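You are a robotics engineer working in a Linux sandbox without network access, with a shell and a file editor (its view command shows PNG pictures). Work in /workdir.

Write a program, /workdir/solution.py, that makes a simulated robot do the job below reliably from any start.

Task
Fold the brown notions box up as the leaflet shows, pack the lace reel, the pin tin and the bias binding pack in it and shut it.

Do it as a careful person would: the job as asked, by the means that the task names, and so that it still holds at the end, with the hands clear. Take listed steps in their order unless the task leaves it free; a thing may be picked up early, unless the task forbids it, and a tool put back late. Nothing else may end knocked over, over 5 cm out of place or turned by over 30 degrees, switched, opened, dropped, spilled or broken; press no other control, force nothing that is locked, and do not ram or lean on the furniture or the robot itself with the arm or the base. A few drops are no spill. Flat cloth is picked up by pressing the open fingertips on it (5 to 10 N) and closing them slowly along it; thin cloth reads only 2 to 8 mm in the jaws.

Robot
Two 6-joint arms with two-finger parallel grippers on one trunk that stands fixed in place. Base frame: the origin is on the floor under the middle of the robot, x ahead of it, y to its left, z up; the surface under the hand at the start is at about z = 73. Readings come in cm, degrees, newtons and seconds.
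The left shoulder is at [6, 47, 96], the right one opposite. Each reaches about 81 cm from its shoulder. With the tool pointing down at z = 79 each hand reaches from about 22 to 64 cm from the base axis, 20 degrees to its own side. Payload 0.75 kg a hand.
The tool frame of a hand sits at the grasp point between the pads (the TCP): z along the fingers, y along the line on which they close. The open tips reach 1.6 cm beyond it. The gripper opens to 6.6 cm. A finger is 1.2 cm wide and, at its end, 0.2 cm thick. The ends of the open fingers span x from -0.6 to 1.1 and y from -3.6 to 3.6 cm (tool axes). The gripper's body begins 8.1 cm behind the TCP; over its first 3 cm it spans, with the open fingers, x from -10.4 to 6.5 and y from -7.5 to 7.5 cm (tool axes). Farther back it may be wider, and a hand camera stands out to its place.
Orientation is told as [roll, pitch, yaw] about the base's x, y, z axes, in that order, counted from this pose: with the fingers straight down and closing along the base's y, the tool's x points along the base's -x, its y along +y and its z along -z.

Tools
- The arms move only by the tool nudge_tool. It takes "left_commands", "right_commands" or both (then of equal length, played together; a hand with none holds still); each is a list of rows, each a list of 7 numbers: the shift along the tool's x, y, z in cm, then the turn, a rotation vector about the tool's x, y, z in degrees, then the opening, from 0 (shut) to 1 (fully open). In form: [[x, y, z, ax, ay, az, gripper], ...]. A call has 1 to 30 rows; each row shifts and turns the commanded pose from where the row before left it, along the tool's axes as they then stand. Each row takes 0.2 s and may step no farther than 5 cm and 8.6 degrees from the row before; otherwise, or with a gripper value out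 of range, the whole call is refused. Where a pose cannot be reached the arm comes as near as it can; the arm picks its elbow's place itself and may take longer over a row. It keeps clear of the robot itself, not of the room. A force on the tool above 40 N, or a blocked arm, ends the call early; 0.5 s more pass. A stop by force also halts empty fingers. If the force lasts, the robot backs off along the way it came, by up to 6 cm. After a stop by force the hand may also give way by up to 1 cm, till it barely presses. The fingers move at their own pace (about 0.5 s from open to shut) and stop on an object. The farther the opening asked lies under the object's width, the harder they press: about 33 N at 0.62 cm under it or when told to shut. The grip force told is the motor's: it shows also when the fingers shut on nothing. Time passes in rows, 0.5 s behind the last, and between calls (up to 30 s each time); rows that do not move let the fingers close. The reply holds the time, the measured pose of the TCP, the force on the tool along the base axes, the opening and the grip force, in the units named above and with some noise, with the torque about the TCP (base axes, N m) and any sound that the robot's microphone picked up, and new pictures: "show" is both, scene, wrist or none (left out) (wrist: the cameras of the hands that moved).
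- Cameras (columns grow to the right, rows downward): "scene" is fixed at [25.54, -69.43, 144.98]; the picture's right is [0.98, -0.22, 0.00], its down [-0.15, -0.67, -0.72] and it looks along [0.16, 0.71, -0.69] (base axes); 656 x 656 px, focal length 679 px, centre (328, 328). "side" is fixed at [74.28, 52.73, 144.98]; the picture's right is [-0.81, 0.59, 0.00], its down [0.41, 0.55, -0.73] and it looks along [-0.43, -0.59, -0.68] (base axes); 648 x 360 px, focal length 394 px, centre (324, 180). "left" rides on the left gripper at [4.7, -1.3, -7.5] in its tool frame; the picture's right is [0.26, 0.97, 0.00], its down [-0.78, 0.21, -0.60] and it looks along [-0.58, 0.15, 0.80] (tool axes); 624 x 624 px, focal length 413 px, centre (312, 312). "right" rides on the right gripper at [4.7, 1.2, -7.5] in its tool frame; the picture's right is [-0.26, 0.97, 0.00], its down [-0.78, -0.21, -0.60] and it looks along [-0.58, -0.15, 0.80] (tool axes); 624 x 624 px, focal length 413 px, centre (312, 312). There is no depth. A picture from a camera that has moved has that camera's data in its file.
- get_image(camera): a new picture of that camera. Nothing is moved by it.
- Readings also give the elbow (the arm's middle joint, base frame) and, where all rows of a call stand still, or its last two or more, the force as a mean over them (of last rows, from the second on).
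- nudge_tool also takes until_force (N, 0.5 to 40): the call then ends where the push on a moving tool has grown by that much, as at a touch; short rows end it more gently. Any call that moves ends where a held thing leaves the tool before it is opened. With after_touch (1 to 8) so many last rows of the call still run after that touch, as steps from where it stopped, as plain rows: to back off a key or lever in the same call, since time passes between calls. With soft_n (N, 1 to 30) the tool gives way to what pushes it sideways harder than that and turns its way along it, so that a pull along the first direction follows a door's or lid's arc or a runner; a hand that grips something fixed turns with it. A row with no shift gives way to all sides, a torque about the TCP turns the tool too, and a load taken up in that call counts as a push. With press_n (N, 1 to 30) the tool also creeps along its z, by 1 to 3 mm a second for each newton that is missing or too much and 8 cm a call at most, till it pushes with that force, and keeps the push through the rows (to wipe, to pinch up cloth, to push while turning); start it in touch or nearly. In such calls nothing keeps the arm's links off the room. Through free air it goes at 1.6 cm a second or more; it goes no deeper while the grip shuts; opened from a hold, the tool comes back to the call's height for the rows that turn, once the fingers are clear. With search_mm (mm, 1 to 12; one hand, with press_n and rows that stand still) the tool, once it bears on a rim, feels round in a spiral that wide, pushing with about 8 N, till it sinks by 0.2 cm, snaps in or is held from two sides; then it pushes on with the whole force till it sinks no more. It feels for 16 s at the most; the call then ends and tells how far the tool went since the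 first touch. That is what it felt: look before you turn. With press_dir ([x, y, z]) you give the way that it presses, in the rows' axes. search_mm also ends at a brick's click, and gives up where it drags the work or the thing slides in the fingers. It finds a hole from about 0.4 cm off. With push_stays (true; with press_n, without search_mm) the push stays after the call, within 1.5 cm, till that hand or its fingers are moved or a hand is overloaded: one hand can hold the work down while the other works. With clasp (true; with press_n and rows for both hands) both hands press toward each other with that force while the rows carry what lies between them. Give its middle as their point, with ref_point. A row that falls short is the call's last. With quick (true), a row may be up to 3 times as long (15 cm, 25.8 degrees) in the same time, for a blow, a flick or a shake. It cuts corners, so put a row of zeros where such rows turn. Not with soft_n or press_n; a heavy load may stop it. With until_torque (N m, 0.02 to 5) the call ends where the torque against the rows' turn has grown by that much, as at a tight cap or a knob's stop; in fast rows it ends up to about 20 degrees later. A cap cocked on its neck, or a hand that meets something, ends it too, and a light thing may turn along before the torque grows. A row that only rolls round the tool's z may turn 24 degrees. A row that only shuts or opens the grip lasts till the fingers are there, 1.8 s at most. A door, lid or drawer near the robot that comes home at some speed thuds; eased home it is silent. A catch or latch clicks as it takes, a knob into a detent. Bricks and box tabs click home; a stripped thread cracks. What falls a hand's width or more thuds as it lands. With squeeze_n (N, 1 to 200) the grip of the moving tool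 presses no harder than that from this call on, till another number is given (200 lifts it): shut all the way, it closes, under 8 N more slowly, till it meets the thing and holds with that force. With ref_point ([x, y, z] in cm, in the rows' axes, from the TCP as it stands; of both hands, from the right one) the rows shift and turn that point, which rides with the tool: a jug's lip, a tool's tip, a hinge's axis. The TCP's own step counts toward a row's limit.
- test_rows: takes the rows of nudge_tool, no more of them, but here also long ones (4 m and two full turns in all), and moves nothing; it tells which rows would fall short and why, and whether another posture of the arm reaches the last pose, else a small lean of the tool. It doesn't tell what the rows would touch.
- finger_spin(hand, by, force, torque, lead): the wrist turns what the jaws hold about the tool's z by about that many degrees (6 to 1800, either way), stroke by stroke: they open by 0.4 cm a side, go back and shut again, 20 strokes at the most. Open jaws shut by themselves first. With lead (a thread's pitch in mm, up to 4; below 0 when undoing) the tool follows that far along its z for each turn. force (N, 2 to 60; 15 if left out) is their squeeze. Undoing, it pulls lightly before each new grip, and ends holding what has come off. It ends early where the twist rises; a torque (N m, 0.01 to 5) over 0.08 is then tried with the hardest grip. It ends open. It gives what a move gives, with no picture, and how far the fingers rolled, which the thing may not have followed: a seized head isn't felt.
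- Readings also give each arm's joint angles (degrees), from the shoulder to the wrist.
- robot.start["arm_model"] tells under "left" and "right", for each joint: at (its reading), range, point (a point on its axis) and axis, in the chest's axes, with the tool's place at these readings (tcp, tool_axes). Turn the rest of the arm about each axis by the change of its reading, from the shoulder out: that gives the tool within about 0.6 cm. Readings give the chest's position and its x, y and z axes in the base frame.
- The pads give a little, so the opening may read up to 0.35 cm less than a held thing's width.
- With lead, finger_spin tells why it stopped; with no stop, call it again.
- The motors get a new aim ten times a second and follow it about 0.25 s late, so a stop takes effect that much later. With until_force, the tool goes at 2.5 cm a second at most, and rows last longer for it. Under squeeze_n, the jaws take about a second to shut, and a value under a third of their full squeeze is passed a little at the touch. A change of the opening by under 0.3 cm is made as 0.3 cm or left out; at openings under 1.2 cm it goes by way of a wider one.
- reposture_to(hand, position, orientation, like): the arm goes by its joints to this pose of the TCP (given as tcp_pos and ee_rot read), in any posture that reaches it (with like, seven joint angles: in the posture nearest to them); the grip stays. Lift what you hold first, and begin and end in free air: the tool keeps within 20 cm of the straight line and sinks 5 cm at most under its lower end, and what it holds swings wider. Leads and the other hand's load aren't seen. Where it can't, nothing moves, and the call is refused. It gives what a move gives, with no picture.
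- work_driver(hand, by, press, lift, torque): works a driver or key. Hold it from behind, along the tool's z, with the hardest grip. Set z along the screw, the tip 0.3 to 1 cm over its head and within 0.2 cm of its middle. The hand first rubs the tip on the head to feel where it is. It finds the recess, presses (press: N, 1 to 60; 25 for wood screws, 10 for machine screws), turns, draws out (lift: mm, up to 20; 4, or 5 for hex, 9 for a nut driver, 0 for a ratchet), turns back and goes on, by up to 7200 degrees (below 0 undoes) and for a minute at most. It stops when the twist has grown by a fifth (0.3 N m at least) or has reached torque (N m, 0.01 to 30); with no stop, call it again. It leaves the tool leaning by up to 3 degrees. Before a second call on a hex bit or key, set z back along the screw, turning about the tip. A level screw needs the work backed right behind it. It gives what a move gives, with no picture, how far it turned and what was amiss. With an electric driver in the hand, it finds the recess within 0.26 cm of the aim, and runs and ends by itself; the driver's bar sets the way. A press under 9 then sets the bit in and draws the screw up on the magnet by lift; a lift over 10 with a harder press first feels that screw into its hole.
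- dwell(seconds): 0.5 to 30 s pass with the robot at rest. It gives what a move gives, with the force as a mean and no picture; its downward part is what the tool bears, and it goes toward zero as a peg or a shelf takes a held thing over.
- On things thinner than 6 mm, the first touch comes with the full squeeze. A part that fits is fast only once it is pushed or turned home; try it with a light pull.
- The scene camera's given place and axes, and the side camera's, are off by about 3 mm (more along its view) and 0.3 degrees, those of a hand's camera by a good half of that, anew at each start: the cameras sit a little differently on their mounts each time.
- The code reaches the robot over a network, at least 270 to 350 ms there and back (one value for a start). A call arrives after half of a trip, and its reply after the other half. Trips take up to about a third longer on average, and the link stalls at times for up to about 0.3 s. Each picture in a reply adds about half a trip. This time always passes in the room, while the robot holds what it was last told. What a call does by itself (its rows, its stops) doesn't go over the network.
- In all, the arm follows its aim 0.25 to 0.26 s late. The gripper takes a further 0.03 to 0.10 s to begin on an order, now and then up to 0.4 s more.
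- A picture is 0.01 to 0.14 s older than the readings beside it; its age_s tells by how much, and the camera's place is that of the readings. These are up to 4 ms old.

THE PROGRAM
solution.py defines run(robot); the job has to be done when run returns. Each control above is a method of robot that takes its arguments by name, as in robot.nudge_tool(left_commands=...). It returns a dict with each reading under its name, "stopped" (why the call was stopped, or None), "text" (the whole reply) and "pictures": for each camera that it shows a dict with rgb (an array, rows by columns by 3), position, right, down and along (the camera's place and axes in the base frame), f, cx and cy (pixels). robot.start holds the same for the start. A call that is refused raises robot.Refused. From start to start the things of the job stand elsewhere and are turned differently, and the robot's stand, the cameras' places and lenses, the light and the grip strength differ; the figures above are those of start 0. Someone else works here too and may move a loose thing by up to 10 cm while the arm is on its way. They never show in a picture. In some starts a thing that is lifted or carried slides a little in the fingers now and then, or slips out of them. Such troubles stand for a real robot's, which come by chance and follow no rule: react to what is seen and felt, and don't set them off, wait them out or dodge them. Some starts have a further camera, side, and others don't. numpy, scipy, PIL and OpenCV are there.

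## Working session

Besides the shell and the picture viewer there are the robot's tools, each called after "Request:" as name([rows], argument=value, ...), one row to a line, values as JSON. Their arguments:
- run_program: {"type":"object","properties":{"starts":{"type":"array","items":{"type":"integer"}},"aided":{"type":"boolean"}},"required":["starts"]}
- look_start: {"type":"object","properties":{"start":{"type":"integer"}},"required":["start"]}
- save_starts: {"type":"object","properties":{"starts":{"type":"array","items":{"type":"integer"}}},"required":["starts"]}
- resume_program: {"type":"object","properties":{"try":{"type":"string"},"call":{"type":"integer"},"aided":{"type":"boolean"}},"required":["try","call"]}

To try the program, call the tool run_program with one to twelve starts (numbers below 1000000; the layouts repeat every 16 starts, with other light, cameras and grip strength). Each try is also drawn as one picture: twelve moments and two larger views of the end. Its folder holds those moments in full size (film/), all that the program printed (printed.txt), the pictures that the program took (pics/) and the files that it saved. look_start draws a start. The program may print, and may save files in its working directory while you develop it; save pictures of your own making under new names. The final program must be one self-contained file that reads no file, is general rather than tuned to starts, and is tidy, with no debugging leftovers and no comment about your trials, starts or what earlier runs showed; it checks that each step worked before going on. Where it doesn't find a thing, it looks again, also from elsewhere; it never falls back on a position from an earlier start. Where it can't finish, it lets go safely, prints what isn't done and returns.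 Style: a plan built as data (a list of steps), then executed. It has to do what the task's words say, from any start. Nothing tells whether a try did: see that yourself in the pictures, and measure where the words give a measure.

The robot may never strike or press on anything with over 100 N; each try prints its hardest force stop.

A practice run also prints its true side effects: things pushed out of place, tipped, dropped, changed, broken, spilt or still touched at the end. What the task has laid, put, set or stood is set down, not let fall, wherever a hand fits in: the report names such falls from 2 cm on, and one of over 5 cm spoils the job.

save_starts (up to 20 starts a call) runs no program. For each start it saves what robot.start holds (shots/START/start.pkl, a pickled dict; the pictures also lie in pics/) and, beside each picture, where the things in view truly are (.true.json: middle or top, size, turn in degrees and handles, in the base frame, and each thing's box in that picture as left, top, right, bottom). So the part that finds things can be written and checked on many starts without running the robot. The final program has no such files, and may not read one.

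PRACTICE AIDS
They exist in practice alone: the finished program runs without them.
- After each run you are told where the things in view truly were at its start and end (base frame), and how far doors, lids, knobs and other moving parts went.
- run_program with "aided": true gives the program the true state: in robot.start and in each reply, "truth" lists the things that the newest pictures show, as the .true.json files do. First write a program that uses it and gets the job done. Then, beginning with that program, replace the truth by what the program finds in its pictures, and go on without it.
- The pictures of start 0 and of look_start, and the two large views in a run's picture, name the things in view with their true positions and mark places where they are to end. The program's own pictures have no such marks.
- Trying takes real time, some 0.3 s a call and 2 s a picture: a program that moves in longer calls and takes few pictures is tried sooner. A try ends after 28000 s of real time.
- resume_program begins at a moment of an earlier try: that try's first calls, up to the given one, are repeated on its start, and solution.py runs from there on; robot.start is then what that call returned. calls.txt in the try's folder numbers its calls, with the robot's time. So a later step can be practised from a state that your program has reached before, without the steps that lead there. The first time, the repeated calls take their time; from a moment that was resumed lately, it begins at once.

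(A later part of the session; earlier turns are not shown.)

```bash
cd /workdir; cat src/20_box.py src/30_vision.py src/35_calib.py src/50_job.py src/dev_log.py dev/r1.py dev/t1.py
```

```text
# ---------------------------------------------------------------------------------- the box

SKIN = 0.15  # half the thickness of the card

Panel = namedtuple("Panel", "parent hinge outward length outline")


def blank_panels():
    """The panels of the blank. Each outline runs anticlockwise and begins with the hinge."""
    middle = {
        "floor": (None, 0, 0, [(8.65, -6.9), (8.65, 6.9)]),
        "front wall": ("floor", -6.9, -1, [(8.65, -6.9), (8.65, -11.7)]),
        "wall top": ("front wall", -11.7, -1, [(8.3, -11.7), (8.3, -12.41)]),
        "inner wall": ("wall top", -12.41, -1, [(8.3, -12.41), (8.1, -17.1)]),
        "back wall": ("floor", 6.9, 1, [(8.65, 6.9), (8.65, 11.7)]),
        "lid": ("back wall", 11.7, 1, [(8.2, 11.7), (8.2, 24.5)]),
        "flap": ("lid", 24.5, 1, [(7.7, 24.5), (6.6, 28.45)]),
    }
    paired = {
        "side": ("floor", (8.65, 0), (1, 0), 4.8, [(8.65, 6.57), (8.65, -6.57), (13.45, -6.57), (13.45, 6.57)]),
        "front ear": ("side", (8.65, -6.57), (0, -1), 6.0,
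                      [(13.3, -6.57), (8.8, -6.57), (8.8, -12.5), (12.3, -12.5), (13.3, -10.5)]),
        "back ear": ("side", (8.65, 6.57), (0, 1), 5.4,
                     [(8.8, 6.57), (13.3, 6.57), (13.3, 10.1), (12.3, 12.0), (8.8, 12.0)]),
        "wing": ("lid", (8.2, 19.3), (1, 0), 4.0,
                 [(8.2, 23.7), (8.2, 12.1), (9.3, 12.5), (10.4, 13.4), (11.4, 14.8), (12.2, 16.5), (12.2, 22.2)]),
    }
    panels = {}
    for name, (parent, v, way, (near, far)) in middle.items():
        outline = np.array([(-near[0], near[1]), near, far, (-far[0], far[1])])
        if way < 0:
            outline = outline * [-1, 1]
        panels[name] = Panel(parent, v * Y, way * Y, abs(far[1] - near[1]), outline)
    for (name, (parent, hinge, outward, length, outline)), (word, way) in itertools.product(
            paired.items(), (("left", -1), ("right", 1))):
        outline = np.array(outline) * [way, 1]
        if way < 0:
            outline = np.roll(outline[::-1], 2, 0)
        panels[f"{word} {name}"] = Panel(parent if parent in middle else f"{word} {parent}",
                                         np.array([way * hinge[0], hinge[1], 0]),
                                         np.array([way * outward[0], outward[1], 0]), length, outline)
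    return panels


PANELS = blank_panels()
NAMES = list(PANELS)


class Box:
    """The place of the box (x, y, yaw) and the angle of each crease, 0 when flat."""

    def __init__(self, place, angles=None):
        self.place = np.array(place, float)
        self.angles = {name: 0.0 for name in PANELS} | (angles or {})
        self.frames = {}

    def __getitem__(self, name):
        return self.angles[name]

    def bent(self, angles):
        return Box(self.place, self.angles | angles)

    def moved(self, place):
        return Box(place, self.angles)

    def frame(self, name="floor"):
        """The rotation and shift that take points of the flat blank to where this panel has them."""
        if name not in self.frames:
            parent, hinge, outward, _, _ = PANELS[name]
            if parent is None:
                self.frames[name] = turn(UP * self.place[2]), np.array([*self.place[:2], TABLE + SKIN])
            else:
                axes, origin = self.frame(parent)
                fold = turn(np.array([outward[1], -outward[0], 0]) * self.angles[name])
                self.frames[name] = axes @ fold, origin + axes @ (hinge - fold @ hinge)
        return self.frames[name]

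    def point(self, name, u, v, z=0.0):
        axes, origin = self.frame(name)
        return origin + axes @ [u, v, z]

    def outside(self, name, distance, gap=0.0, along=0.0):
        """The point on a panel's outer face at a distance from its hinge, or a gap off that face."""
        _, hinge, outward, _, _ = PANELS[name]
        return self.point(name, *(hinge + distance * outward + along * np.cross(outward, UP) - (SKIN + gap) * UP))

    def normal(self, name):
        """The way that a panel moves when it is folded further."""
        return self.frame(name)[0][:, 2]

    def hinge(self, name):
        """The middle of a panel's hinge, and the way that the panel points when it is unfolded."""
        parent, hinge, outward, _, _ = PANELS[name]
        return self.point(parent, *hinge), self.frame(parent)[0] @ outward

    @property
    def across(self):
        return heading(self.place[2])

    @property
    def backward(self):
        return heading(self.place[2] + 90)

    def footprint(self):
        """The corners of all panels, seen from above."""
        return np.array([self.point(name, *corner)[:2] for name in PANELS for corner in PANELS[name].outline])


def edge_samples(spacing=0.4):
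    """Points along all panel edges: the panel, the point, the edge's outward normal, and the panel
    whose crease runs there (the floor's number for a free edge)."""
    rows = []
    for number, (name, panel) in enumerate(PANELS.items()):
        for index, (start, end) in enumerate(zip(panel.outline, np.roll(panel.outline, -1, 0))):
            length, way = np.linalg.norm(end - start), unit(end - start)
            for distance in np.arange(0.3, length - 0.25, spacing):
                point, normal = np.r_[start + distance * way, 0], np.array([way[1], -way[0], 0])
                joined = [k for k, child in enumerate(PANELS.values())
                          if child.parent == name and child.outward @ normal > 0.99]
                crease = number if index == 0 and panel.parent else joined[0] if joined else 0
                rows.append((number, point, normal, crease))
    return [np.array(column) for column in zip(*rows)]


EDGE_PANEL, EDGE_POINT, EDGE_NORMAL, EDGE_CREASE = edge_samples()


# ---------------------------------------------------------------------------------- pictures

Camera = namedtuple("Camera", "position axes")
Edges = namedtuple("Edges", "index side pixel normal weight")
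DIRECTIONS = 16
FINGER_HULL = [(x * half, y, 1.6 - depth) for depth, half, back in ((0, 0.7, 0.3), (6.7, 2.9, 3.0))
               for x in (-1, 1) for y in (-0.1, back)]


class View:
    """A picture with its camera. For a hand camera the pose follows the arm's calibration."""

    def __init__(self, picture, arm=None):
        self.rgb = np.asarray(picture["rgb"])
        self.focal = picture["f"]
        self.centre = np.array([picture["cx"], picture["cy"]]) - 0.5
        axes = np.column_stack([picture["right"], picture["down"], picture["along"]])
        self.given = Camera(np.array(picture["position"], float), Rotation.from_matrix(axes).as_matrix())
        self.arm = arm
        self.fingers = np.zeros(self.rgb.shape[:2], np.uint8)
        if arm:
            self.joints = arm.joints()
            position, axes = arm.forward(self.joints)
            self.mount = Camera(axes.T @ (self.given.position - position), axes.T @ self.given.axes)
            for side in (-1, 1):
                corners = (np.array(FINGER_HULL) + [0, arm.width / 2, 0]) * [1, side, 1]
                cv2.fillConvexPoly(self.fingers, cv2.convexHull(np.int32(self.project(corners, self.mount))), 1)
            self.fingers = cv2.dilate(self.fingers, np.ones((9, 9), np.uint8))

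    def camera(self, errors=None):
        if not self.arm:
            return self.given
        errors = self.arm.errors if errors is None else errors
        position, axes = self.arm.forward(self.joints + errors[:6])
        return Camera(position + axes @ (self.mount.position + errors[6:9]),
                      axes @ turn(errors[9:]) @ self.mount.axes)

    def project(self, points, camera):
        local = (points - camera.position) @ camera.axes
        return local[..., :2] / np.maximum(local[..., 2:], 0.3) * self.focal + self.centre

    def cells(self, pixels):
        """Rows and columns of pixels, and which of them lie in the picture and clear of the fingers."""
        height, width = self.fingers.shape
        column = np.clip(np.rint(pixels[..., 0]), 0, width - 1).astype(int)
        row = np.clip(np.rint(pixels[..., 1]), 0, height - 1).astype(int)
        inside = (column > 3) & (row > 3) & (column < width - 4) & (row < height - 4)
        return (row, column), inside & (self.fingers[row, column] == 0)

    @cached_property
    def colours(self):
        """Masks for the colours of the table, the card and the three goods."""
        r, g, b = np.moveaxis(cv2.GaussianBlur(self.rgb.astype(np.float32), (0, 0), 1.0), 2, 0)
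        table = (g - r > 0.06 * (g + r) + 1) & (g > 0.72 * b)
        glare = np.minimum(np.minimum(r, g), b) > 215
        return {"table": table,
                "card": ((r - b > 0.05 * (r + b) + 2) & (g > 0.62 * r) & (g > b)) | (glare & ~table),
                "red": (r > 1.35 * g + 8) & (r > 1.2 * b) & (b > 0.75 * g),
                "purple": (b > 1.2 * g + 6) & (r > 1.03 * g),
                "pale": ~table & (np.minimum(np.minimum(r, g), b) > 0.7 * np.maximum(r, b)) & (r > 85)}

    @cached_property
    def contours(self):
        """Edge pixels with their normals, each once for either sense."""
        image = cv2.GaussianBlur(np.sqrt(self.rgb.astype(np.float32)) * 16, (0, 0), 1.1)
        dx, dy = cv2.Sobel(image, cv2.CV_32F, 1, 0), cv2.Sobel(image, cv2.CV_32F, 0, 1)
        strongest = np.argmax(dx * dx + dy * dy, 2)[..., None]
        dx, dy = (np.take_along_axis(d, strongest, 2)[..., 0] for d in (dx, dy))
        found = cv2.Canny(dx.astype(np.int16), dy.astype(np.int16), 18, 36, L2gradient=True)
        row, column = np.nonzero((found > 0) & (self.fingers == 0))
        normal = np.c_[dx[row, column], dy[row, column]]
        normal /= np.linalg.norm(normal, axis=1)[:, None]
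        return np.tile(np.c_[column, row], (2, 1)).astype(float), np.vstack([normal, -normal])

    def outlines(self, mask):
        """The edges that have the given mask on their inner side."""
        pixel, normal = self.contours
        keep = mask[self.cells(pixel - 3 * normal)[0]]
        return Outlines(pixel[keep], normal[keep], mask.shape)

    @cached_property
    def card(self):
        return self.outlines(self.colours["card"])


class Outlines:
    """Directed edges of a picture, ready to be searched."""

    def __init__(self, pixel, normal, shape):
        self.pixel, self.normal, self.shape = pixel, normal, shape

    @staticmethod
    def direction(normal):
        return atan(normal[..., 1], normal[..., 0]) * DIRECTIONS / 360

    @cached_property
    def distances(self):
        """For each direction, how far every pixel is from an edge that faces this way."""
        maps = []
        for number in range(DIRECTIONS):
            near = np.abs(wrap((self.direction(self.normal) - number) * 360 / DIRECTIONS)) < 22
            blank = np.ones(self.shape, np.uint8)
            blank[tuple(self.pixel[near].astype(int).T[::-1])] = 0
            maps.append(cv2.distanceTransform(blank, cv2.DIST_L2, 3).clip(0, 250).astype(np.uint8))
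        return np.array(maps)

    def distance(self, cells, normal):
        return self.distances[(np.rint(self.direction(normal)).astype(int) % DIRECTIONS, *cells)].astype(np.float32)

    def nearest(self, pixel, normal, gate):
        """The edge pixels that match the given ones, and which of those have a match."""
        if not len(self.pixel) or not len(pixel):
            return pixel, np.zeros(len(pixel), bool)
        scale = 2 * gate
        tree = cKDTree(np.c_[self.pixel, scale * self.normal])
        distance, index = tree.query(np.c_[pixel, scale * normal], distance_upper_bound=1.2 * gate)
        return self.pixel[np.minimum(index, len(self.pixel) - 1)], np.isfinite(distance)


# ---------------------------------------------------------------------------------- seeing the box

def panel_frames(box):
    frames = [box.frame(name) for name in PANELS]
    return np.array([axes for axes, _ in frames]), np.array([origin for _, origin in frames])


def edge_points(box, index, side):
    """Where edge samples are in the room, on the panel's inner (side 1) or outer (side -1) face."""
    axes, origin = (part[EDGE_PANEL[index]] for part in panel_frames(box))
    return origin + np.einsum("nij,nj->ni", axes, EDGE_POINT[index] + SKIN * side[:, None] * UP)


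def hidden(box, points, owner, eye):
    """Which points lie behind another panel, seen from the eye."""
    covered = np.zeros(len(points), bool)
    for number, (name, panel) in enumerate(PANELS.items()):
        axes, origin = box.frame(name)
        start, ends = (eye - origin) @ axes, (points - origin) @ axes
        through = np.nonzero((ends[:, 2] * np.sign(start[2]) < -0.05) & (owner != number) & ~covered)[0]
        hit = start[:2] + (ends[through, :2] - start[:2]) * (start[2] / (start[2] - ends[through, 2:]))
        sides = np.roll(panel.outline, -1, 0) - panel.outline
        offset = hit[:, None] - panel.outline
        covered[through] = (sides[:, 0] * offset[..., 1] - sides[:, 1] * offset[..., 0] > 0).all(1)
    return covered


def box_edges(box, view, camera, crop=True):
    """The edges of the box that a view should show."""
    folded = np.array([abs(angle) > 40 for angle in box.angles.values()])
    index = np.nonzero((EDGE_CREASE == 0) | folded[EDGE_CREASE])[0]
    axes = panel_frames(box)[0][EDGE_PANEL[index]]
    face, outward = axes[:, :, 2], np.einsum("nij,nj->ni", axes, EDGE_NORMAL[index])
    sight = camera.position - edge_points(box, index, np.zeros(len(index)))
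    sight /= np.linalg.norm(sight, axis=1)[:, None]
    facing, free = (sight * face).sum(1), EDGE_CREASE[index] == 0
    side = np.where(facing > 0, 1.0, -1.0)
    rim = free & ((sight * outward).sum(1) > 0.45)
    index, side, face, outward = (np.concatenate([a, b[rim]]) for a, b in (
        (index, index), (side, -side), (face, face), (outward, outward)))
    weight = np.r_[np.where(free, 1.0, 0.4), np.full(rim.sum(), 0.4)]
    points = edge_points(box, index, side)
    pixel = view.project(points, camera)
    tangent = view.project(points + 0.05 * np.cross(face, outward), camera) - pixel
    length = np.linalg.norm(tangent, axis=1) + 1e-9
    away = view.project(points + 0.05 * (outward + 0.3 * side[:, None] * face), camera) - pixel
    away[:len(rim)] = (view.project(points + 0.05 * outward, camera) - pixel)[:len(rim)]
    normal = tangent[:, ::-1] * [1, -1] / length[:, None]
    normal *= np.where((normal * away).sum(1) < 0, -1, 1)[:, None]
    keep = ~hidden(box, points, EDGE_PANEL[index], camera.position)
    if crop:
        keep &= view.cells(pixel)[1] & (length > 0.06)
    return Edges(index[keep], side[keep], pixel[keep], normal[keep], weight[keep])


def agreement(view, pixel, normal, weight, blur):
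    """How well model edges lie on the card's edges in a view: the gain and the weight that counted."""
    cells, shown = view.cells(pixel)
    inner = view.cells(pixel - 4 * normal)[0]
    counted = weight * shown * (view.colours["card"][inner] | view.colours["table"][inner])
    return (counted * np.exp(-0.5 * (view.card.distance(cells, normal) / blur) ** 2)).sum(-1), counted.sum(-1)


def box_agreement(box, views, names=NAMES, blur=2.5):
    total = np.zeros(2)
    for view in views:
        edges = box_edges(box, view, view.camera())
        chosen = np.isin(EDGE_PANEL[edges.index], [NAMES.index(name) for name in names])
        total += agreement(view, edges.pixel[chosen], edges.normal[chosen], edges.weight[chosen], blur)
    return total


def search_place(box, views, places, blur):
    """The best of many places for the box as it is folded. The blur is in cm."""
    score = np.zeros(len(places))
    for view in views:
        camera = view.camera()
        edges = box_edges(box, view, camera, crop=False)
        chosen = np.nonzero(edges.weight == 1)[0]
        chosen = chosen[::len(chosen) // 110 + 1]
        index, side = edges.index[chosen], edges.side[chosen]
        home = box.moved((0, 0, 0))
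        points = edge_points(home, index, side)
        outward = np.einsum("nij,nj->ni", panel_frames(home)[0][EDGE_PANEL[index]], EDGE_NORMAL[index])
        tangent = np.cross(panel_frames(home)[0][EDGE_PANEL[index], :, 2] * side[:, None], outward)
        scale = view.focal / np.linalg.norm(box.point("floor", 0, 0) - camera.position)
        for yaw in np.unique(places[:, 2]):
            rows = np.nonzero(places[:, 2] == yaw)[0]
            spot = points @ turn(UP * yaw).T + (places[rows] * [1, 1, 0])[:, None]
            pixel = view.project(spot, camera)
            step = view.project(spot + 0.05 * tangent @ turn(UP * yaw).T, camera) - pixel
            normal = step[..., ::-1] * [-1, 1] / (np.linalg.norm(step, axis=-1, keepdims=True) + 1e-9)
            gain, counted = agreement(view, pixel, normal, 1.0, blur * scale)
            score[rows] += gain - 0.4 * counted
    return box.moved(places[np.argmax(score)])


def register(views, state, spread, gates, first=0.0):
    """Fit parameters so that the box's edges meet those of the views.

    state maps the parameters to the box and the views' cameras; spread says how far from zero each
    is expected to be. The gates are the pixel distances within which edges are paired, round by round.
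    """
    values = np.zeros(len(spread)) + first
    for gate in gates:
        box, cameras = state(values)
        pairs = []
        for view, camera in zip(views, cameras):
            edges = box_edges(box, view, camera)
            target, paired = view.card.nearest(edges.pixel, edges.normal, gate)
            pairs.append(Edges(*(part[paired] for part in edges._replace(pixel=target))))

        def misfit(trial):
            box, cameras = state(trial)
            return np.concatenate([
                ((view.project(edge_points(box, pair.index, pair.side), camera) - pair.pixel) * pair.normal).sum(1)
                for view, camera, pair in zip(views, cameras, pairs)])

        error = misfit(values)
        slope = np.array([misfit(values + 0.01 * step) - error for step in np.diag(spread)]).T / 0.01
        weight = np.concatenate([pair.weight for pair in pairs]) / (1 + (3 * error / gate) ** 2) / (1 + gate)
        curvature = slope.T @ (weight[:, None] * slope) + np.eye(len(spread))
        values -= spread * np.linalg.solve(curvature, slope.T @ (weight * error) + values / spread)
    return values


def fit_box(box, views, shift=0.5, bend=1.5, loose=(), gates=(14, 10, 7, 5, 4, 3, 3)):
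    """Refine the place of the box and its angles; the loose creases may change more than the rest."""
    cameras = [view.camera() for view in views]
    names = [name for name in NAMES[1:] if name in loose or box[name]] if bend else []

    def state(values):
        return Box(box.place + values[:3], box.angles | {
            name: box[name] + value for name, value in zip(names, values[3:])}), cameras

    spread = np.r_[shift, shift, 3 * shift, [8.0 if name in loose else bend for name in names]]
    return state(register(views, state, spread, gates))[0]


def find_blank(views):
    """Search the whole table for the flat blank."""
    places = grid(np.arange(28, 60, 1.5), np.arange(-30, 30, 1.5), np.arange(-90, 270, 6.0))
    box = search_place(Box((42, 0, 0)), views, places, 1.3)
    return fit_box(box, views, shift=2.0)


def guess_errors(box, views):
    """A first guess at an arm's joint zeros: the best of many that are drawn at random."""
    guesses = np.random.default_rng(0).normal(size=(1200, 12)) * ERROR_SPREAD * (np.arange(12) < 6)
    score = np.zeros(len(guesses))
    for view in views:
        edges = box_edges(box, view, view.camera())
        points, normal = edge_points(box, edges.index[::4], edges.side[::4]), edges.normal[::4]
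        pixel = np.array([view.project(points, view.camera(guess)) for guess in guesses])
        score += agreement(view, pixel, np.broadcast_to(normal, pixel.shape), 1.0, 10.0)[0]
    return guesses[np.argmax(score)]


def fit_calibration(box, arms, views):
    """Fit both arms' joint zeros and camera mounts, and the place of the flat blank, to the views."""
    first = np.concatenate([guess_errors(box, [view for view in views if view.arm is arm][:4]) for arm in arms])

    def state(values):
        errors = dict(zip(arms, values[3:].reshape(2, 12)))
        return box.moved(box.place + values[:3]), [view.camera(errors[view.arm]) for view in views]

    values = register(views, state, np.r_[1.0, 1.0, 1.0, ERROR_SPREAD, ERROR_SPREAD],
                      (40, 30, 22, 16, 12, 8, 6, 4, 3, 3, 2.5, 2.5), np.r_[0, 0, 0, first])
    for arm, errors in zip(arms, values[3:].reshape(2, 12)):
        arm.errors = errors
    return state(values)[0]


# ---------------------------------------------------------------------------------- looking

SIGHT = unit([-0.4, 0, 0.92])  # the clearest line of sight of a hand camera, in tool axes
EYE = np.array([4.7, 0, -7.5])

# roll of the tool, lean along the arm, lean across it, distance of the camera
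CALIBRATION_VIEWS = [(0, 0, 0, 32), (75, 10, 0, 23), (0, 20, 35, 25), (-75, 10, 0, 23),
                     (0, 20, -35, 25), (0, 35, 0, 26), (-125, 20, 0, 27), (40, -10, -15, 22)]


def arm_axes(arm, point, lean=0.0, sideways=0.0, roll=0.0):
    """Tool axes that lean away from the shoulder, and sideways, on the way to a point."""
    ahead = unit((point - arm.shoulder) * [1, 1, 0])
    axes = tool_axes(-UP, np.cross(UP, ahead))
    return turn(ahead * sideways * arm.side) @ axes @ turn(-Y * lean) @ turn(UP * roll * arm.side)


def looking_at(arm, point, axes, distance):
    """The aim from which the open hand's camera sees a point, or as near to it as the arm reaches."""
    aim = Aim(point - axes @ (EYE + distance * SIGHT), axes, OPEN, np.zeros(6))
    inward = unit((arm.shoulder - point) * [1, 1, 0])
    while arm.stretch(aim) > 57:
        aim = aim.shifted(inward)
    return aim


def resting(arm):
    position = np.array([30, 33 * arm.side, 99.0])
    return Aim(position, tool_axes(-UP, Y), OPEN, np.zeros(6))


class Job:
    """What is known of the box and the goods, and which hand has which part."""

    def __init__(self, robot):
        self.link = Link(robot)
        self.arms = self.link.arms
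        self.box = None


def rest(job, *arms):
    for arm in arms or job.arms:
        arm.travel(resting(arm), height=90)


def calibrate(job):
    """Find the blank, look at it from several sides with each hand, and learn the arms' errors."""
    rest(job)
    box = find_blank(job.link.fixed_views())
    views = []
    for arm in job.arms:
        spot = min((box.point("floor", 0, v) for v in (-6, 17)), key=lambda p: np.linalg.norm(p - arm.shoulder))
        spot[0] = min(spot[0], 44)
        views.append(arm.picture())
        for roll, lean, sideways, distance in CALIBRATION_VIEWS:
            aim = looking_at(arm, spot, arm_axes(arm, spot, lean, sideways, roll), distance)
            if arm.reaches([aim]):
                arm.travel(aim)
                arm.go(aim)
                views.append(arm.picture())
        rest(job, arm)
    job.box = fit_calibration(box, job.arms, views)
    job.views = views


# ---- development only
import pickle, time, sys
np.set_printoptions(precision=2, suppress=True, linewidth=220)
SHORT={'left side':'LS','right side':'RS','left front ear':'LF','right front ear':'RF','left back ear':'LB','right back ear':'RB','front wall':'FW','wall top':'WT','inner wall':'IW','back wall':'BW','lid':'LID','left wing':'LW','right wing':'RW','flap':'FL'}
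class Dev: n=0; truth={}; log=None; tag=''; now={}; base=0
_call=Link.call
def call(self,control,**kw):
    r=_call(self,control,**kw); Dev.n+=1
    ex=[l for l in r['text'].split('\n') if l.startswith(('stopped','heard')) or 'out of reach' in l] if control!='test_rows' else []
    if ex: print(f'   #{Dev.n}',[e[:150] for e in ex])
    if r.get('pictures'):
        t=r.get('truth') or []
        t=t.get('things',t) if isinstance(t,dict) else t
        Dev.now={x['name'].replace('brown notions box','').strip().replace('lid flap','flap').replace('lid wing','wing') or 'box':x for x in t}; Dev.truth.update(Dev.now)
        if Dev.log is None: Dev.log=open('log.pkl','wb')
        pickle.dump(dict(n=Dev.n,tag=Dev.tag,rd={k:v for k,v in self.readings.items() if k not in('pictures','truth','text')},pics={k:{a:b for a,b in p.items() if a!='rgb'} for k,p in r['pictures'].items()},truth=Dev.now,errors=[a.errors for a in self.arms],box=(Dev.job.box.place,Dev.job.box.angles) if getattr(Dev,'job',None) and Dev.job.box else None),Dev.log); Dev.log.flush()
    return r
Link.call=call
def true_place(t):
    if 'box' not in t: return None
    return np.array([*t['box']['centre'][:2],t['box']['yaw']])
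def compare(job,tag=''):
    b=job.box; p=true_place(Dev.now); d=''
    if p is not None: d=b.place-p; d[2]=(d[2]+90)%180-90; d=d.round(1)
    print(f"  {tag} #{Dev.n} t={job.link.readings['time_s']:.0f}",b.place.round(1),d,' '.join(f"{s}={b[k]:.0f}"+(f"/{Dev.now[k]['now']:.0f}" if k in Dev.now and abs(Dev.now[k]['now']-b[k])>2.5 else '') for k,s in SHORT.items() if abs(b[k])>.6 or (k in Dev.now and abs(Dev.now[k]['now'])>2.5)))
def run(robot):
    job=Dev.job=Job(robot); calibrate(job); compare(job)
    for a in job.arms: print(a.errors)
    print([ (round(g/max(c,1),2),int(c)) for g,c in (box_agreement(job.box,[v],blur=1.5) for v in job.views)])
    for a in job.arms:
        for y in (14,): a.travel(resting(a).shifted(Y*(y-33)*a.side)); a.picture(); rest(job,a)
import sys,pickle,json,time; sys.path.insert(0,'.')
from lib import *
np.set_printoptions(precision=2,suppress=True,linewidth=200)
def draw(box,view,cam=None):
    im=view.rgb.copy(); im[view.fingers>0]=im[view.fingers>0]//2+np.uint8([0,0,100]); p,n=view.card.pixel.astype(int),view.card.normal; im[p[:,1],p[:,0]]=(0,255,0)
    e=box_edges(box,view,cam or view.camera())
    for q,n,w in zip(e.pixel,e.normal,e.weight): cv2.line(im,tuple(np.int32(q*16)),tuple(np.int32((q+3*n)*16)),(255,0,255) if w==1 else (255,0,0),1,cv2.LINE_AA,4)
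    return im
def sheet(ims,cols,sz,name='tmp/s.png'):
    out=[]
    for a in ims:
        k=sz/max(a.shape[:2]); a=cv2.resize(a,None,fx=k,fy=k,interpolation=cv2.INTER_AREA); o=np.zeros((sz,sz,3),np.uint8); o[:a.shape[0],:a.shape[1]]=a[:sz,:sz]; out.append(o)
    while len(out)%cols: out.append(out[0]*0)
    cv2.imwrite(name,np.vstack([np.hstack(out[i:i+cols]) for i in range(0,len(out),cols)])[...,::-1])
if __name__=='__main__':
    ims=[]
    for i in range(16):
        s=pickle.load(open(f'shots/{i}/start.pkl','rb')); t=json.load(open(f'shots/{i}/pics/000_scene.true.json')); t=[x for x in t['things'] if x['name']=='brown notions box'][0]
        V=[View(s['pictures']['scene'])]; t0=time.time(); b=find_blank(V); a=box_agreement(b,V)
        print(i,b.place-[*t['centre'][:2],t['yaw']],a,round(a[0]/a[1],2),round(time.time()-t0,1),s['chest position']); ims.append(draw(b,V[0]))
    sheet([ims[i] for i in(0,11,13,15)],2,656)
```

```bash
cd /workdir; cat dev/h1.py dev/ops.py dev/back.py
```

```text
def lean(h,p,t,roll=0):
    d=unit(np.r_[(np.asarray(p)-shoulder(h))[:2],0]); z=d*np.sin(np.radians(t))+[0,0,-np.cos(np.radians(t))]
    return frame(z,np.cross([0,0,1],d))@Rz(roll)
def tip(p,R,w=0,sg=0): return (np.asarray(p)-R@[0,sg*w/2,1.6],R,w)
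def cs(a): return np.cos(np.radians(a)),np.sin(np.radians(a))
UP=np.array([0,0,1.])
def hinge_tool(e,phi,lam,sg): return rv(np.cross(e,UP)*phi)@frame(-UP,sg*e)@Ry(lam)
def push(F,R): return wrench((np.asarray(F,float),R@[0,0,1.6]))
DBG=0; IN=.4; PN=20; SQ=12; NS=2; FA=6
HOME={h:np.array([30,33*SIDE[h],97.]) for h in SIDE}
def ok(h,ways,far=59.2):
    for w in ways:
        if np.linalg.norm(w[0]-TOOL*w[1][:,2]-shoulder(h))>far: return False
        q=ik(h,w[0],w[1])
        if q is None or (q<LO+3).any() or (q>HI-3).any(): return False
    return True
def corner(R,down): d=R[:,0]@down; return .6*np.clip(d/.05,-1,1)
def at(p,R,w=0,f=0,F=None,g=None,down=-UP,xc=None):
    r=R@[corner(R,down) if xc is None else xc,f*w/2,1.6]
    return (p-r,R,w if g is None else g,np.zeros(6) if F is None else wrench((np.asarray(F,float),r)))
class Ex(Rob):
    def __init__(s,robot,st,pose,ang=None,hands=SIDE):
        Rob.__init__(s,robot,st,np.array(pose,float)); s.b=Box(pose,ang)
        for h in hands: s.anchor(h)
    def see(s,cam='scene',tag=''):
        t=s.look(cam,tag); s.b.pose=np.array(s.box,float)
        for k,v in SHORT.items():
            if k in t: s.b.ang[v]=t[k]['now']
    def peek(s,cam,tag=''): show(s,cam,tag)
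    def travel(s,h,w,z=85):
        a=s.arm[h]; p,R=a.want(); q=np.array(w[0]); q[2]=max(q[2],z)
        if p[2]<z-.5: s.go(**{h:[(np.r_[p[:2],z],R)]},step=3,log=0)
        s.go(**{h:[(q,w[1],w[2])]},joint=True,step=4,turn=7,log=0,squeeze_n=200)
        if q[2]>w[0][2]+.01: s.go(**{h:[w[:3]]},log=0)
    def home(s,h): s.travel(h,(HOME[h],lean(h,HOME[h],0),6.6))
    def hold(s,h,p,F=16,lam=None):
        for l in range(20,55,5) if lam is None else [lam]:
            R=lean(h,p,l)
            if ok(h,[at(p,R),at(p+11*UP,R)],58): break
        s.travel(h,at(p+3*UP,R)); s.go(**{h:[at(p+UP,R),at(p,R),at(p,R,F=F*UP)]},step=1)
    def unhold(s,h):
        p,R=s.arm[h].want(); s.go(**{h:[(p,R),(p+3*UP,R)]},log=0)
    def pick_lean(s,h,k,t,phis,rs=(0,6)):
        O,e,n=s.b.hinge(k); ax=np.cross(e,n); O=O+t*ax
        sg=1 if (frame(-UP,e)[:,0]@(shoulder(h)-O))>0 else -1
        for lam in range(0,45,5):
            for l in(-lam,lam):
                W=[(O+r*(rv(ax*max(phi,0))@n)+(3*e if phi<=0 else 0),hinge_tool(e,phi,l,sg)) for phi in phis for r in rs]
                if ok(h,W,58): print('  lean',k,h,l,sg); return l,sg
        raise RuntimeError('no lean '+k)
    def pinch(s,h,k,t,lam,sg,th0=0,th1=42,L=None,W=6.6):
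        O,e,n=s.b.hinge(k); O=O+t*np.cross(e,n)+.15*n; L=L or PANELS[k][3]; A=s.arm[h]; G=lambda *W,**kw:s.go(**{h:list(W)},log=0,**kw)
        def P(phi,w,x,z,f,g=None,F=0):
            R=hinge_tool(e,phi,lam,sg); return at(O+x*e+z*UP,R,w,f*sg,g=g,F=F*e,down=-UP if phi<0 else hinge_tool(e,phi,0,sg)[:,2])
        def tips():
            p,R=s.true(h); w=s.rd[h+'_width']; return np.array([((x:=p+R@[corner(R,-UP),f*sg*w/2,1.6]-O)@e,x[2]) for f in(-1,1)])
        def say(tag): print('  ',tag,tips().round(2).tolist(),s.rd[h+'_ft_force'],s.rd[h+'_width'],s.rd[h+'_gripper_force'])
        def press(F,*W,**kw): G(*W,press_n=F,press_dir=[float(x) for x in W[len(W)//2][1].T@-UP],push_stays=True,**kw)
        X=L*cs(th0)[0]
        if th0==0:
            s.travel(h,P(1,W,X+.45-W,1.5,-1)); G(P(1,W,X+.45-W,.3,-1),step=.6); A.frozen=True
            press(5,*[P(1,W,X+.45-W,.3,-1)]*5); z0=tips()[0,1]; say('inner')
            f=-4.5; press(3,*[P(f,W,X+.45,.1,1)]*6); say('touch'); z1=tips()[1,1]
            press(3,*[P(f,W-.4,X-.2,.1,1)]*4); say('slid')
            for i in range(5):
                (_,zi),(_,zo)=tips(); d=np.degrees((zi-z0-max(0,zo-z1-.04))/W)
                if i and zi<z0+.01 and zo<z1+.07: break
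                f+=d+(.15 if zi>z0 else 0); press(16,*[P(f,W-.4,X-.1,.1,1)]*5); say('level')
            x,z=X-IN-(W-.6),.1-(W-.6)*cs(f)[1]
            press(PN,*[P(f,W-.6,x,z,-1,W-1.1,FA)]*4,squeeze_n=SQ); say('squeezed')
        else:
            f=max(-1,np.degrees((L*cs(th0)[1]-1.1)/W)); x,z=X+.45-W,.3
            s.travel(h,P(f,W,x,2.5,-1)); G(P(f,W,x,z,-1),step=.6); A.frozen=True
            press(15,*[P(f,W,x,z,-1)]*6); press(15,*[P(f,W-.6,x,z,-1,W-1.2,FA)]*4,squeeze_n=SQ); say('squeezed')
        w=s.rd[h+'_width']+.1; a=w-X; wd=lambda th:np.hypot(a+L*cs(th)[0],L*cs(th)[1])-.1
        ch=lambda th:f+np.degrees(np.arctan2(L*cs(th)[1],a+L*cs(th)[0])-np.arctan2(L*cs(th0)[1],w))
        for ts in np.split(np.linspace(th0,th1,17)[1:],NS):
            press(PN,*[P(ch(th),wd(th),x,z+.2*cs(ch(th))[1],-1,wd(ts[-1])-.6,FA) for th in ts]); say('roll'); s.peek(h)
        w=s.rd[h+'_width']; f=ch(th1); A.frozen=False
        G(P(f,w,x,z+.2,-1,w-.5),*[P(f,w+.5,x,z+.2,-1)]*2,P(f,w+.5,x,z+1.5,-1),P(f,6.6,-1,z+2.5,-1),P(0,6.6,-1,5.5,-1)); s.anchor(h); s.see(h,'pinched')
    def grab(s,h,k,t,lam,sg,th0,deep=3,L=None,O=None):
        H,e,n=s.b.hinge(k); e=unit(e*[1,1,0]); n=UP; O=(H if O is None else O)+t*np.cross(e,n); L=L or PANELS[k][3]; R=hinge_tool(e,0,lam,sg)
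        E=lambda th:(L*cs(th)[0]+.15*cs(th)[1],L*cs(th)[1]-.15*cs(th)[0])
        d=min(deep,E(th0)[1]-.3)
        def P(th,w=None,g=None):
            x,z=E(th); ww=d/np.tan(np.radians(th))+.3/cs(th)[1]; ww=min(ww,x+.2)
            return at(O+e*(x-ww/2)+n*(z-d),R,g=w if w is not None else ww-.3 if ww>1.6 else 0)
        G=lambda *W,**kw:s.go(**{h:list(W)},**kw); p=P(th0,6.6)
        s.travel(h,(p[0]+(d+1)*UP,*p[1:]),z=min(85,p[0][2]+d+1) if np.linalg.norm(s.arm[h].want()[0]-p[0])<8 else 85)
        G(p,log=0); G(*[P(th) for th in np.linspace(th0,90,9)],P(90),P(90),squeeze_n=30)
        return O,e,L-d
    def roll(s,h,O,e,r,lam,sg,phi,g=0,**kw):
        def P(f): R=hinge_tool(e,f,lam,sg); z=hinge_tool(e,f,0,sg)[:,2]; return at(O-r*z,R,g=g,down=z)
        s.go(**{h:[P(f) for f in phi]},**kw)
    def letgo(s,h,up=4):
        p,R=s.arm[h].want(); s.go(**{h:[(p,R,2),(p,R,3),(p,R,4.5),(p,R,6),(p,R,6.6),(p+up*UP,R,6.6)]},log=0)
    def wall(s,h,k,t,top=50):
        lam,sg=s.pick_lean(h,k,t,(-3,20,35,top))
        s.pinch(h,k,t,lam,sg); assert s.b.ang[k]>5
        s.pinch(h,k,t,lam,sg,s.b.ang[k],66)
        O,e,r=s.grab(h,k,t,lam,sg,s.b.ang[k],2.4); s.peek(h,'grab2')
        s.roll(h,O,e,r,lam,sg,np.linspace(0,top,6),squeeze_n=200); s.peek(h,'over')
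        s.roll(h,O,e,r,lam,sg,np.linspace(top,0,6),log=0); s.letgo(h); s.see(h,'done')
    def drag(s,h,goal):
        for i in range(3):
            d=np.r_[goal[:2]-s.b.pose[:2],0]; a=goal[2]-s.b.pose[2]
            if np.linalg.norm(d)<.7 and abs(a)<2.5: break
            p=s.b.pt('F',0,0,.15); R=lean(h,p,15); Q=Rz(a)@R; F=12*UP
            s.travel(h,at(p+2*UP,R,6.6),z=78); u=-.5*12*unit(d)
            s.go(**{h:[at(p+UP,R,6.6),at(p,R,6.6),at(p,R,6.6,F=F),at(p,R,6.6,F=F+u),at(p+d,Q,6.6,F=F+u),at(p+d,Q,6.6,F=F),at(p+d,Q,6.6),at(p+d+3*UP,Q,6.6)]},step=1,log=0); s.see(h,'drag')
    def ear(s,h,k,top=152):
        side=PANELS[k][0]; su=PANELS[side][2][0]; ev=PANELS[k][2][1]
        def P(f,g=0,z=0,th=86):
            R,_=s.b.but(**{side:90 if su>0 else 86,k:f}).T(k); p=s.b.but(**{side:th,k:f}).pt(k,su*(8.65+2.7),ev*(6.57+4.3))
            return at(p+z*UP,frame(-su*R[:,0],sg*R[:,2]),g=g,xc=0)
        best=None
        for sg in(1,-1):
            Q=[ik(h,*P(f)[:2]) for f in range(0,top+1,8)]
            if any(q is None for q in Q): raise RuntimeError('ear far')
            Q=np.array(Q)
            if np.abs(np.diff(Q[:,5])).max()<90 and np.abs(Q[:,5]).max()<170:
                sc=P(0)[1][:,0]@s.b.hinge(k)[1]
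                if best is None or sc>best[0]: best=(sc,sg)
        sg=best[1]; print('  ear',k,best); G=lambda *W,**kw:s.go(**{h:list(W)},**kw)
        s.travel(h,P(0,4.5,4),z=83); G(P(0,4.5),*[P(0)]*4,step=1.5,log=0); s.peek(h,'held')
        G(*[P(f) for f in np.linspace(0,top,23)],turn=7.2); s.peek(h,'turned')
        G(*[P(f,th=85) for f in np.linspace(top,92,9)],*[P(92,2.5,th=85)]*3,P(92,2.5,4,th=85),turn=7.2,log=0); s.see(h,'done')
    def move(s,h,p,yaw,q,yaw2=None,w=4):
        def RR(p,y):
            d=np.r_[cs(y),0]; sg=1 if frame(-UP,d)[:,0]@(shoulder(h)-p)>0 else -1
            for lam in range(0,-50,-5):
                R=frame(-UP,sg*d)@Ry(lam)
                if ok(h,[at(p,R),at(p+9*UP,R)],58): return R
        R=RR(p,yaw); R2=RR(q,yaw if yaw2 is None else yaw2); G=lambda *W,**kw:s.go(**{h:list(W)},**kw)
        s.travel(h,at(p+3*UP,R,g=6.6)); G(at(p,R,g=6.6),step=1); G(*[at(p,R)]*7,at(p+7*UP,R),squeeze_n=10)
        G(at(q+7*UP,R2),at(q+UP,R2),at(q,R2),at(q,R2),*[at(q,R2,g=w+1)]*3,at(q+7*UP,R2,g=w+1)); s.peek(h)
    def front(s,h):
        lam,sg=s.pick_lean(h,'IW',0,(-3,20,42,56))
        s.pinch(h,'IW',0,lam,sg,th1=46); assert s.b.ang['IW']>3
        s.pinch(h,'IW',0,lam,sg,s.b.ang['IW'],66); O=s.b.pt('WT',0,-12.1)
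        rel=s.b.ang['IW']+s.b.ang['WT']
        O,e,r=s.grab(h,'IW',0,lam,sg,rel,2.,L=5,O=O); s.peek(h,'grab2')
        s.roll(h,O,e,r,lam,sg,np.linspace(0,54,6),squeeze_n=200); s.peek(h,'over')
        def P(f,rel):
            b=s.b.but(FW=f,WT=rel/2,IW=rel/2); z=hinge_tool(e,f+rel-90,0,sg)[:,2]
            return at(b.pt('IW',0,-12.1-r),hinge_tool(e,f+rel-90,lam2,sg),g=0,down=z)
        for lam2 in(0,-5,5,-10,10,-15,15,-20,20,-25,25,-30,30):
            if ok(h,[P(90,50)],58.5): break
        print('  lam2',lam2); G=lambda *W,**kw:s.go(**{h:list(W)},**kw)
        G(P(5,125),P(15,105),P(30,85),P(45,70),P(60,60),step=1); s.peek(h,'carry')
        G(P(75,54),P(90,50),step=1); s.peek(h,'carry')
        G(P(75,58),P(60,68),P(50,75),step=1,log=0); s.letgo(h); s.see(h,'done')
    def tuck(s,h):
        O,e,n=s.b.hinge('FW'); sg=1 if (frame(-UP,-e)[:,0]@(shoulder(h)-O))>0 else -1
        def T(f,tilt,w=6.6,out=0,back=0,g=None,hT=3.7):
            R=hinge_tool(-e,-tilt,0,sg); p=s.b.but(FW=f).pt('FW',0,-6.9-hT,-.15-out)
            return at(p-back*R[:,2],R,w,-sg,g=g,xc=0)
        def P(f,rel,wt=5,r=3.3,g=None):
            b=s.b.but(FW=f,WT=wt,IW=rel-wt); d=b.pt('IW',0,-12.41-r,-.15)-b.pt('FW',0,-6.9-3.7,-.15)
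            tilt=min(0,-np.degrees(np.arctan2(d[2],-d@e))); R=hinge_tool(-e,-tilt,0,sg)
            return T(f,tilt,d@R[:,1]*sg,g=g,hT=3.7+min(0,d[2]))
        f=s.b.ang['FW']; G=lambda *W,**kw:s.go(**{h:list(W)},**kw)
        s.travel(h,T(f,-25,out=1.5,back=7),z=86); G(T(f,-25,out=1.5),T(60,-30),T(75,-42),T(86,-52),step=1); s.peek(h,'t1')
        G(T(86,-52,5.6),T(86,-52,4.6),P(86,75),P(86,90),P(86,100),step=.7,squeeze_n=200); s.peek(h,'t2')
        G(P(86,115),P(87,130,10),step=.7); s.peek(h,'t3')
        G(P(88,140,20),P(88,150,30),P(89,160,45),step=.5); s.peek(h,'t4')
        G(*[P(90,180,90,r=2.4,g=0)]*6,step=.7); s.peek(h,'t5')
        p,R=s.arm[h].want(); G(*[(p,R,3)]*3,(p+5*UP,R,3),log=0); s.see(h,'done')
    def shift(s,d):
        W={}
        for h in SIDE:
            p,R=s.arm[h].want(); r=R@[corner(R,-UP),0,1.6]; u=-.5*14*unit(d); F=lambda f:wrench((f,r))
            W[h]=[(p,R,0,F(14*UP)),(p,R,0,F(14*UP+u)),(p+d,R,0,F(14*UP+u)),(p+d,R,0,F(16*UP))]
        s.go(**W,step=.7); s.see('right','shifted')
    def regain(s,h,F):
        a=s.arm[h]; p,R=a.want(); s.anchor(h,p+1.5*UP,R)
    def crush(s,h,k,t,F=14,r=4.2):
        O,e,n=s.b.hinge(k); O=O+t*np.cross(e,n); lam,sg=s.pick_lean(h,k,t,(-1,0,1)); R=hinge_tool(e,0,lam,sg)
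        def P(th,out=0,F=0,z=0):
            c,sn=cs(th); N=e*sn-n*c; return at(O+r*(e*c+n*sn)+N*(.15+out)+z*UP,R,F=F*N)
        G=lambda *W,**kw:s.go(**{h:list(W)},**kw); th=s.b.ang[k]
        s.travel(h,P(th,1.3,z=3),z=83); G(P(th,1.3),*[P(f,.3,3) for f in(90,105,120,135)],step=1,log=0)
        G(*[P(142,.1,4)]*8,press_n=F,press_dir=[float(x) for x in R.T@(-.8*UP-.6*e)]); s.peek(h,'crush')
        G(*[P(f,1,0) for f in(135,120,105,90,80)],P(75,2),P(75,2,z=3),step=1,log=0); s.anchor(h); s.see(h,'done')
def wallgrip(s,u=0,lam=0,g=0,up=0,b=None):
    b=b or s.b; Q,c=b.T('F'); p=c+Q@[u,-6.55,4.8-2.6]
    R=frame(-UP,Q[:,1])
    if R[:,0]@(shoulder('right')-p)<0: R=R@Rz(180)
    return at(p+up*UP,R@Ry(lam),g=g,xc=0)
def seize(s):
    s.travel('right',wallgrip(s,g=4,up=4),z=84); s.go(right=[wallgrip(s,g=4),*[wallgrip(s)]*4],step=1.5)
def shove(s,pose):
    b=Box(pose,s.b.ang); w=wallgrip(s,b=b); s.go(right=[wallgrip(s,up=.1),wallgrip(s,b=b,up=.1),w,(*w[:3],wrench((8*UP,0*UP)))],step=1.5); s.b=b; s.see()
def flatten(s,h,k,F=10,r=3.2):
    O,e,n=s.b.hinge(k); lam,sg=s.pick_lean(h,k,0,(-1,0,1)); R=hinge_tool(e,0,lam,sg)
    def P(th,out=0,F=0,z=0):
        c,sn=cs(th); N=e*sn-n*c; return at(O+r*(e*c+n*sn)+N*(.15+out)+z*UP,R,F=F*N)
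    G=lambda *W,**kw:s.go(**{h:list(W)},**kw); th=s.b.ang[k]
    s.travel(h,P(th,1.5,z=3),z=83); G(P(th,1.5),*[P(f,.3,3) for f in(90,105,120,135,150,165)],P(176,0,F),P(176,0,F),step=1,log=0); s.peek(h,'crush')
    G(*[P(f,.3,0) for f in(165,150,135,120,105,90)],P(80,1.5),P(80,1.5,z=3),step=1,log=0); s.see(h,'done')
def hold_right(s):
    a=s.arm['right']; a.g=0
def slant(s,sv,lam,roll=0):
    Q=Rz(s.b.pose[2]); c,sn=cs(lam); z=Q@[0,sv*sn,-c]
    return frame(z,np.cross(UP,Q@[0,sv,0]))@Rz(roll)
def raise_back(s):
    O,e,n=s.b.hinge('FW'); O=O-.15*UP; ax=np.cross(e,UP)
    p,R=wallgrip(s)[:2]
    def tl(t): Q=rv(-ax*t); return (O+Q@(p-O),Q@R,0)
    RL=slant(s,-1,55); B=s.b.but()
    def L(bw,lid=0,r=10.5,out=0,F=0):
        b=B.but(BW=bw,LID=lid); Q,_=b.T('LID'); return at(b.pt('LID',0,11.7+r,-.15-out),RL,g=3,xc=-.6,F=-F*Q[:,2])
    w=L(10); s.travel('left',(w[0]+10*Rz(B.pose[2])[:,1],*w[1:]))
    s.go(right=[tl(t) for t in(5,10,15)]); s.peek('scene','tilt')
    s.go(left=[w,L(25),L(30)],right=[tl(15),tl(15),tl(10)]); s.peek('scene','under')
    s.go(left=[L(35),L(40),L(45)],right=[tl(5),tl(0),(*tl(0),wrench((8*UP,0*UP)))])
    s.go(left=[L(55,F=1),L(65,F=1),L(75,F=1),L(85,F=1.5),L(90,F=2),L(90,10,F=2)]); s.peek('left','up'); s.peek('scene')
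    s.go(left=[L(f) for f in(80,70,60,50,40)]+[L(40,out=2)]); s.see('scene','rest')
def ear_sweep(s,h,k,R,th0,top=172,r=3.6,z=3.2):
    su=PANELS[PANELS[k][0]][2][0]; ev=PANELS[k][2][1]; B=s.b.but()
    def P(f,out=0,up=0,F=0):
        b=B.but(**{k:f}); Q,_=b.T(k); N=-Q[:,2]; n=R.T@N
        sup=abs(n[0])*.75+abs(n[1])*1.0
        return at(b.pt(k,su*(8.65+z),ev*(6.57+r),-.15-sup-out)+up*UP,R,xc=0,F=F*N)
    G=lambda *W,**kw:s.go(**{h:list(W)},**kw)
    s.travel(h,P(th0,1,4),z=84); G(P(th0,1),*[P(f,F=1.5) for f in np.linspace(th0,top,8)],step=1.5); s.peek(h,'swept')
    G(*[P(f,.3) for f in np.linspace(top,90,6)],P(85,1),P(85,1,4),step=1.5,log=0); s.see(h,'done')
def shut(s):
    B=s.b.but(); RL=slant(s,-1,50); RR=slant(s,1,63); V=Rz(B.pose[2])[:,1]
    def L(bw,lid=0,r=10.5,out=0,F=0,fw=0,R=RL):
        b=s.b.but(BW=bw,LID=lid); Q,_=b.T('LID'); return at(b.pt('LID',0,11.7+r,-.15-out),R,g=4,xc=.6*np.clip((R[:,0]@Q[:,2])/.2,-1,1),F=-F*Q[:,2]+fw*V)
    def Rt(v,z,F=0): return at(s.b.pt('F',0,v,z),RR,g=4,xc=-.6,F=-F*V)
    p,R=s.arm['right'].want(); s.go(right=[(p,R,3),(p,R,3),(p+5*UP,R,3)],log=0)
    def S(v,up=0,F=0): return at(s.b.pt('F',0,v,4.85+up),RR,g=4,xc=.6,F=F*UP)
    s.travel('right',S(-5.4,3),z=83); s.go(right=[S(-5.4,.5),S(-5.4),S(-5.4,F=16)],step=1)
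    bw=s.b.ang['BW']
    s.go(left=[L(bw,out=1.5),*[L(f,F=1) for f in(55,65,75,85)],L(90,F=2),L(90,12,F=2),L(90,24,9,F=2)]); s.peek('scene','up')
    s.go(left=[L(90,36,8,F=2),L(90,45,7.5,F=2),L(90,56,7,F=2)]); s.peek('scene','56')
    s.go(right=[S(-5.4),S(-5.6,.6),S(-8,.8)]); s.see('scene','released')
    s.go(left=[L(90,62,7,F=2),L(90,68,7,F=2)]); s.peek('right','68')
    s.go(left=[L(90,73,7,F=6)]); s.see('right','landed')
    s.go(right=[Rt(-6.8,6.6,0),Rt(-5.9,6.6,3),Rt(-5.5,6.6,5)],step=.5); s.peek('right','pushed')
    s.go(left=[L(90,77,7,F=8)],step=1); s.peek('right','in'); s.peek('scene')
    s.go(right=[Rt(-8,7),Rt(-12,10)],step=1); s.peek('right','free')
    s.go(left=[L(90,85,8,F=6),L(90,90,9,F=8)],step=1); s.peek('right','down')
    s.go(left=[L(90,90,9,F=20)]*2); s.peek('right','pressed')
    s.go(left=[L(90,90,9),L(90,90,9,out=4),L(90,90,9,out=8)]); s.see('right','off'); s.see('scene')
def ear_sweep(s,h,k,R,th0,top=172,r=3.6,z=3.2):
    su=PANELS[PANELS[k][0]][2][0]; ev=PANELS[k][2][1]; B=s.b.but()
    def P(f,out=0,up=0,F=0):
        b=B.but(**{k:f}); Q,_=b.T(k); N=-Q[:,2]; n=R.T@N
        sup=abs(n[0])*.75+abs(n[1])*1.0
        return at(b.pt(k,su*(8.65+z),ev*(6.57+r),-.15-sup-out)+up*UP,R,xc=0,F=F*N)
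    G=lambda *W,**kw:s.go(**{h:list(W)},**kw)
    s.travel(h,P(th0,1,4),z=84); G(P(th0,1),*[P(f,F=1.5) for f in np.linspace(th0,top,8)],step=1.5); s.peek(h,'swept')
    G(*[P(f,.3) for f in np.linspace(top,90,6)],P(85,1),P(85,1,4),step=1.5,log=0); s.see(h,'done')
```

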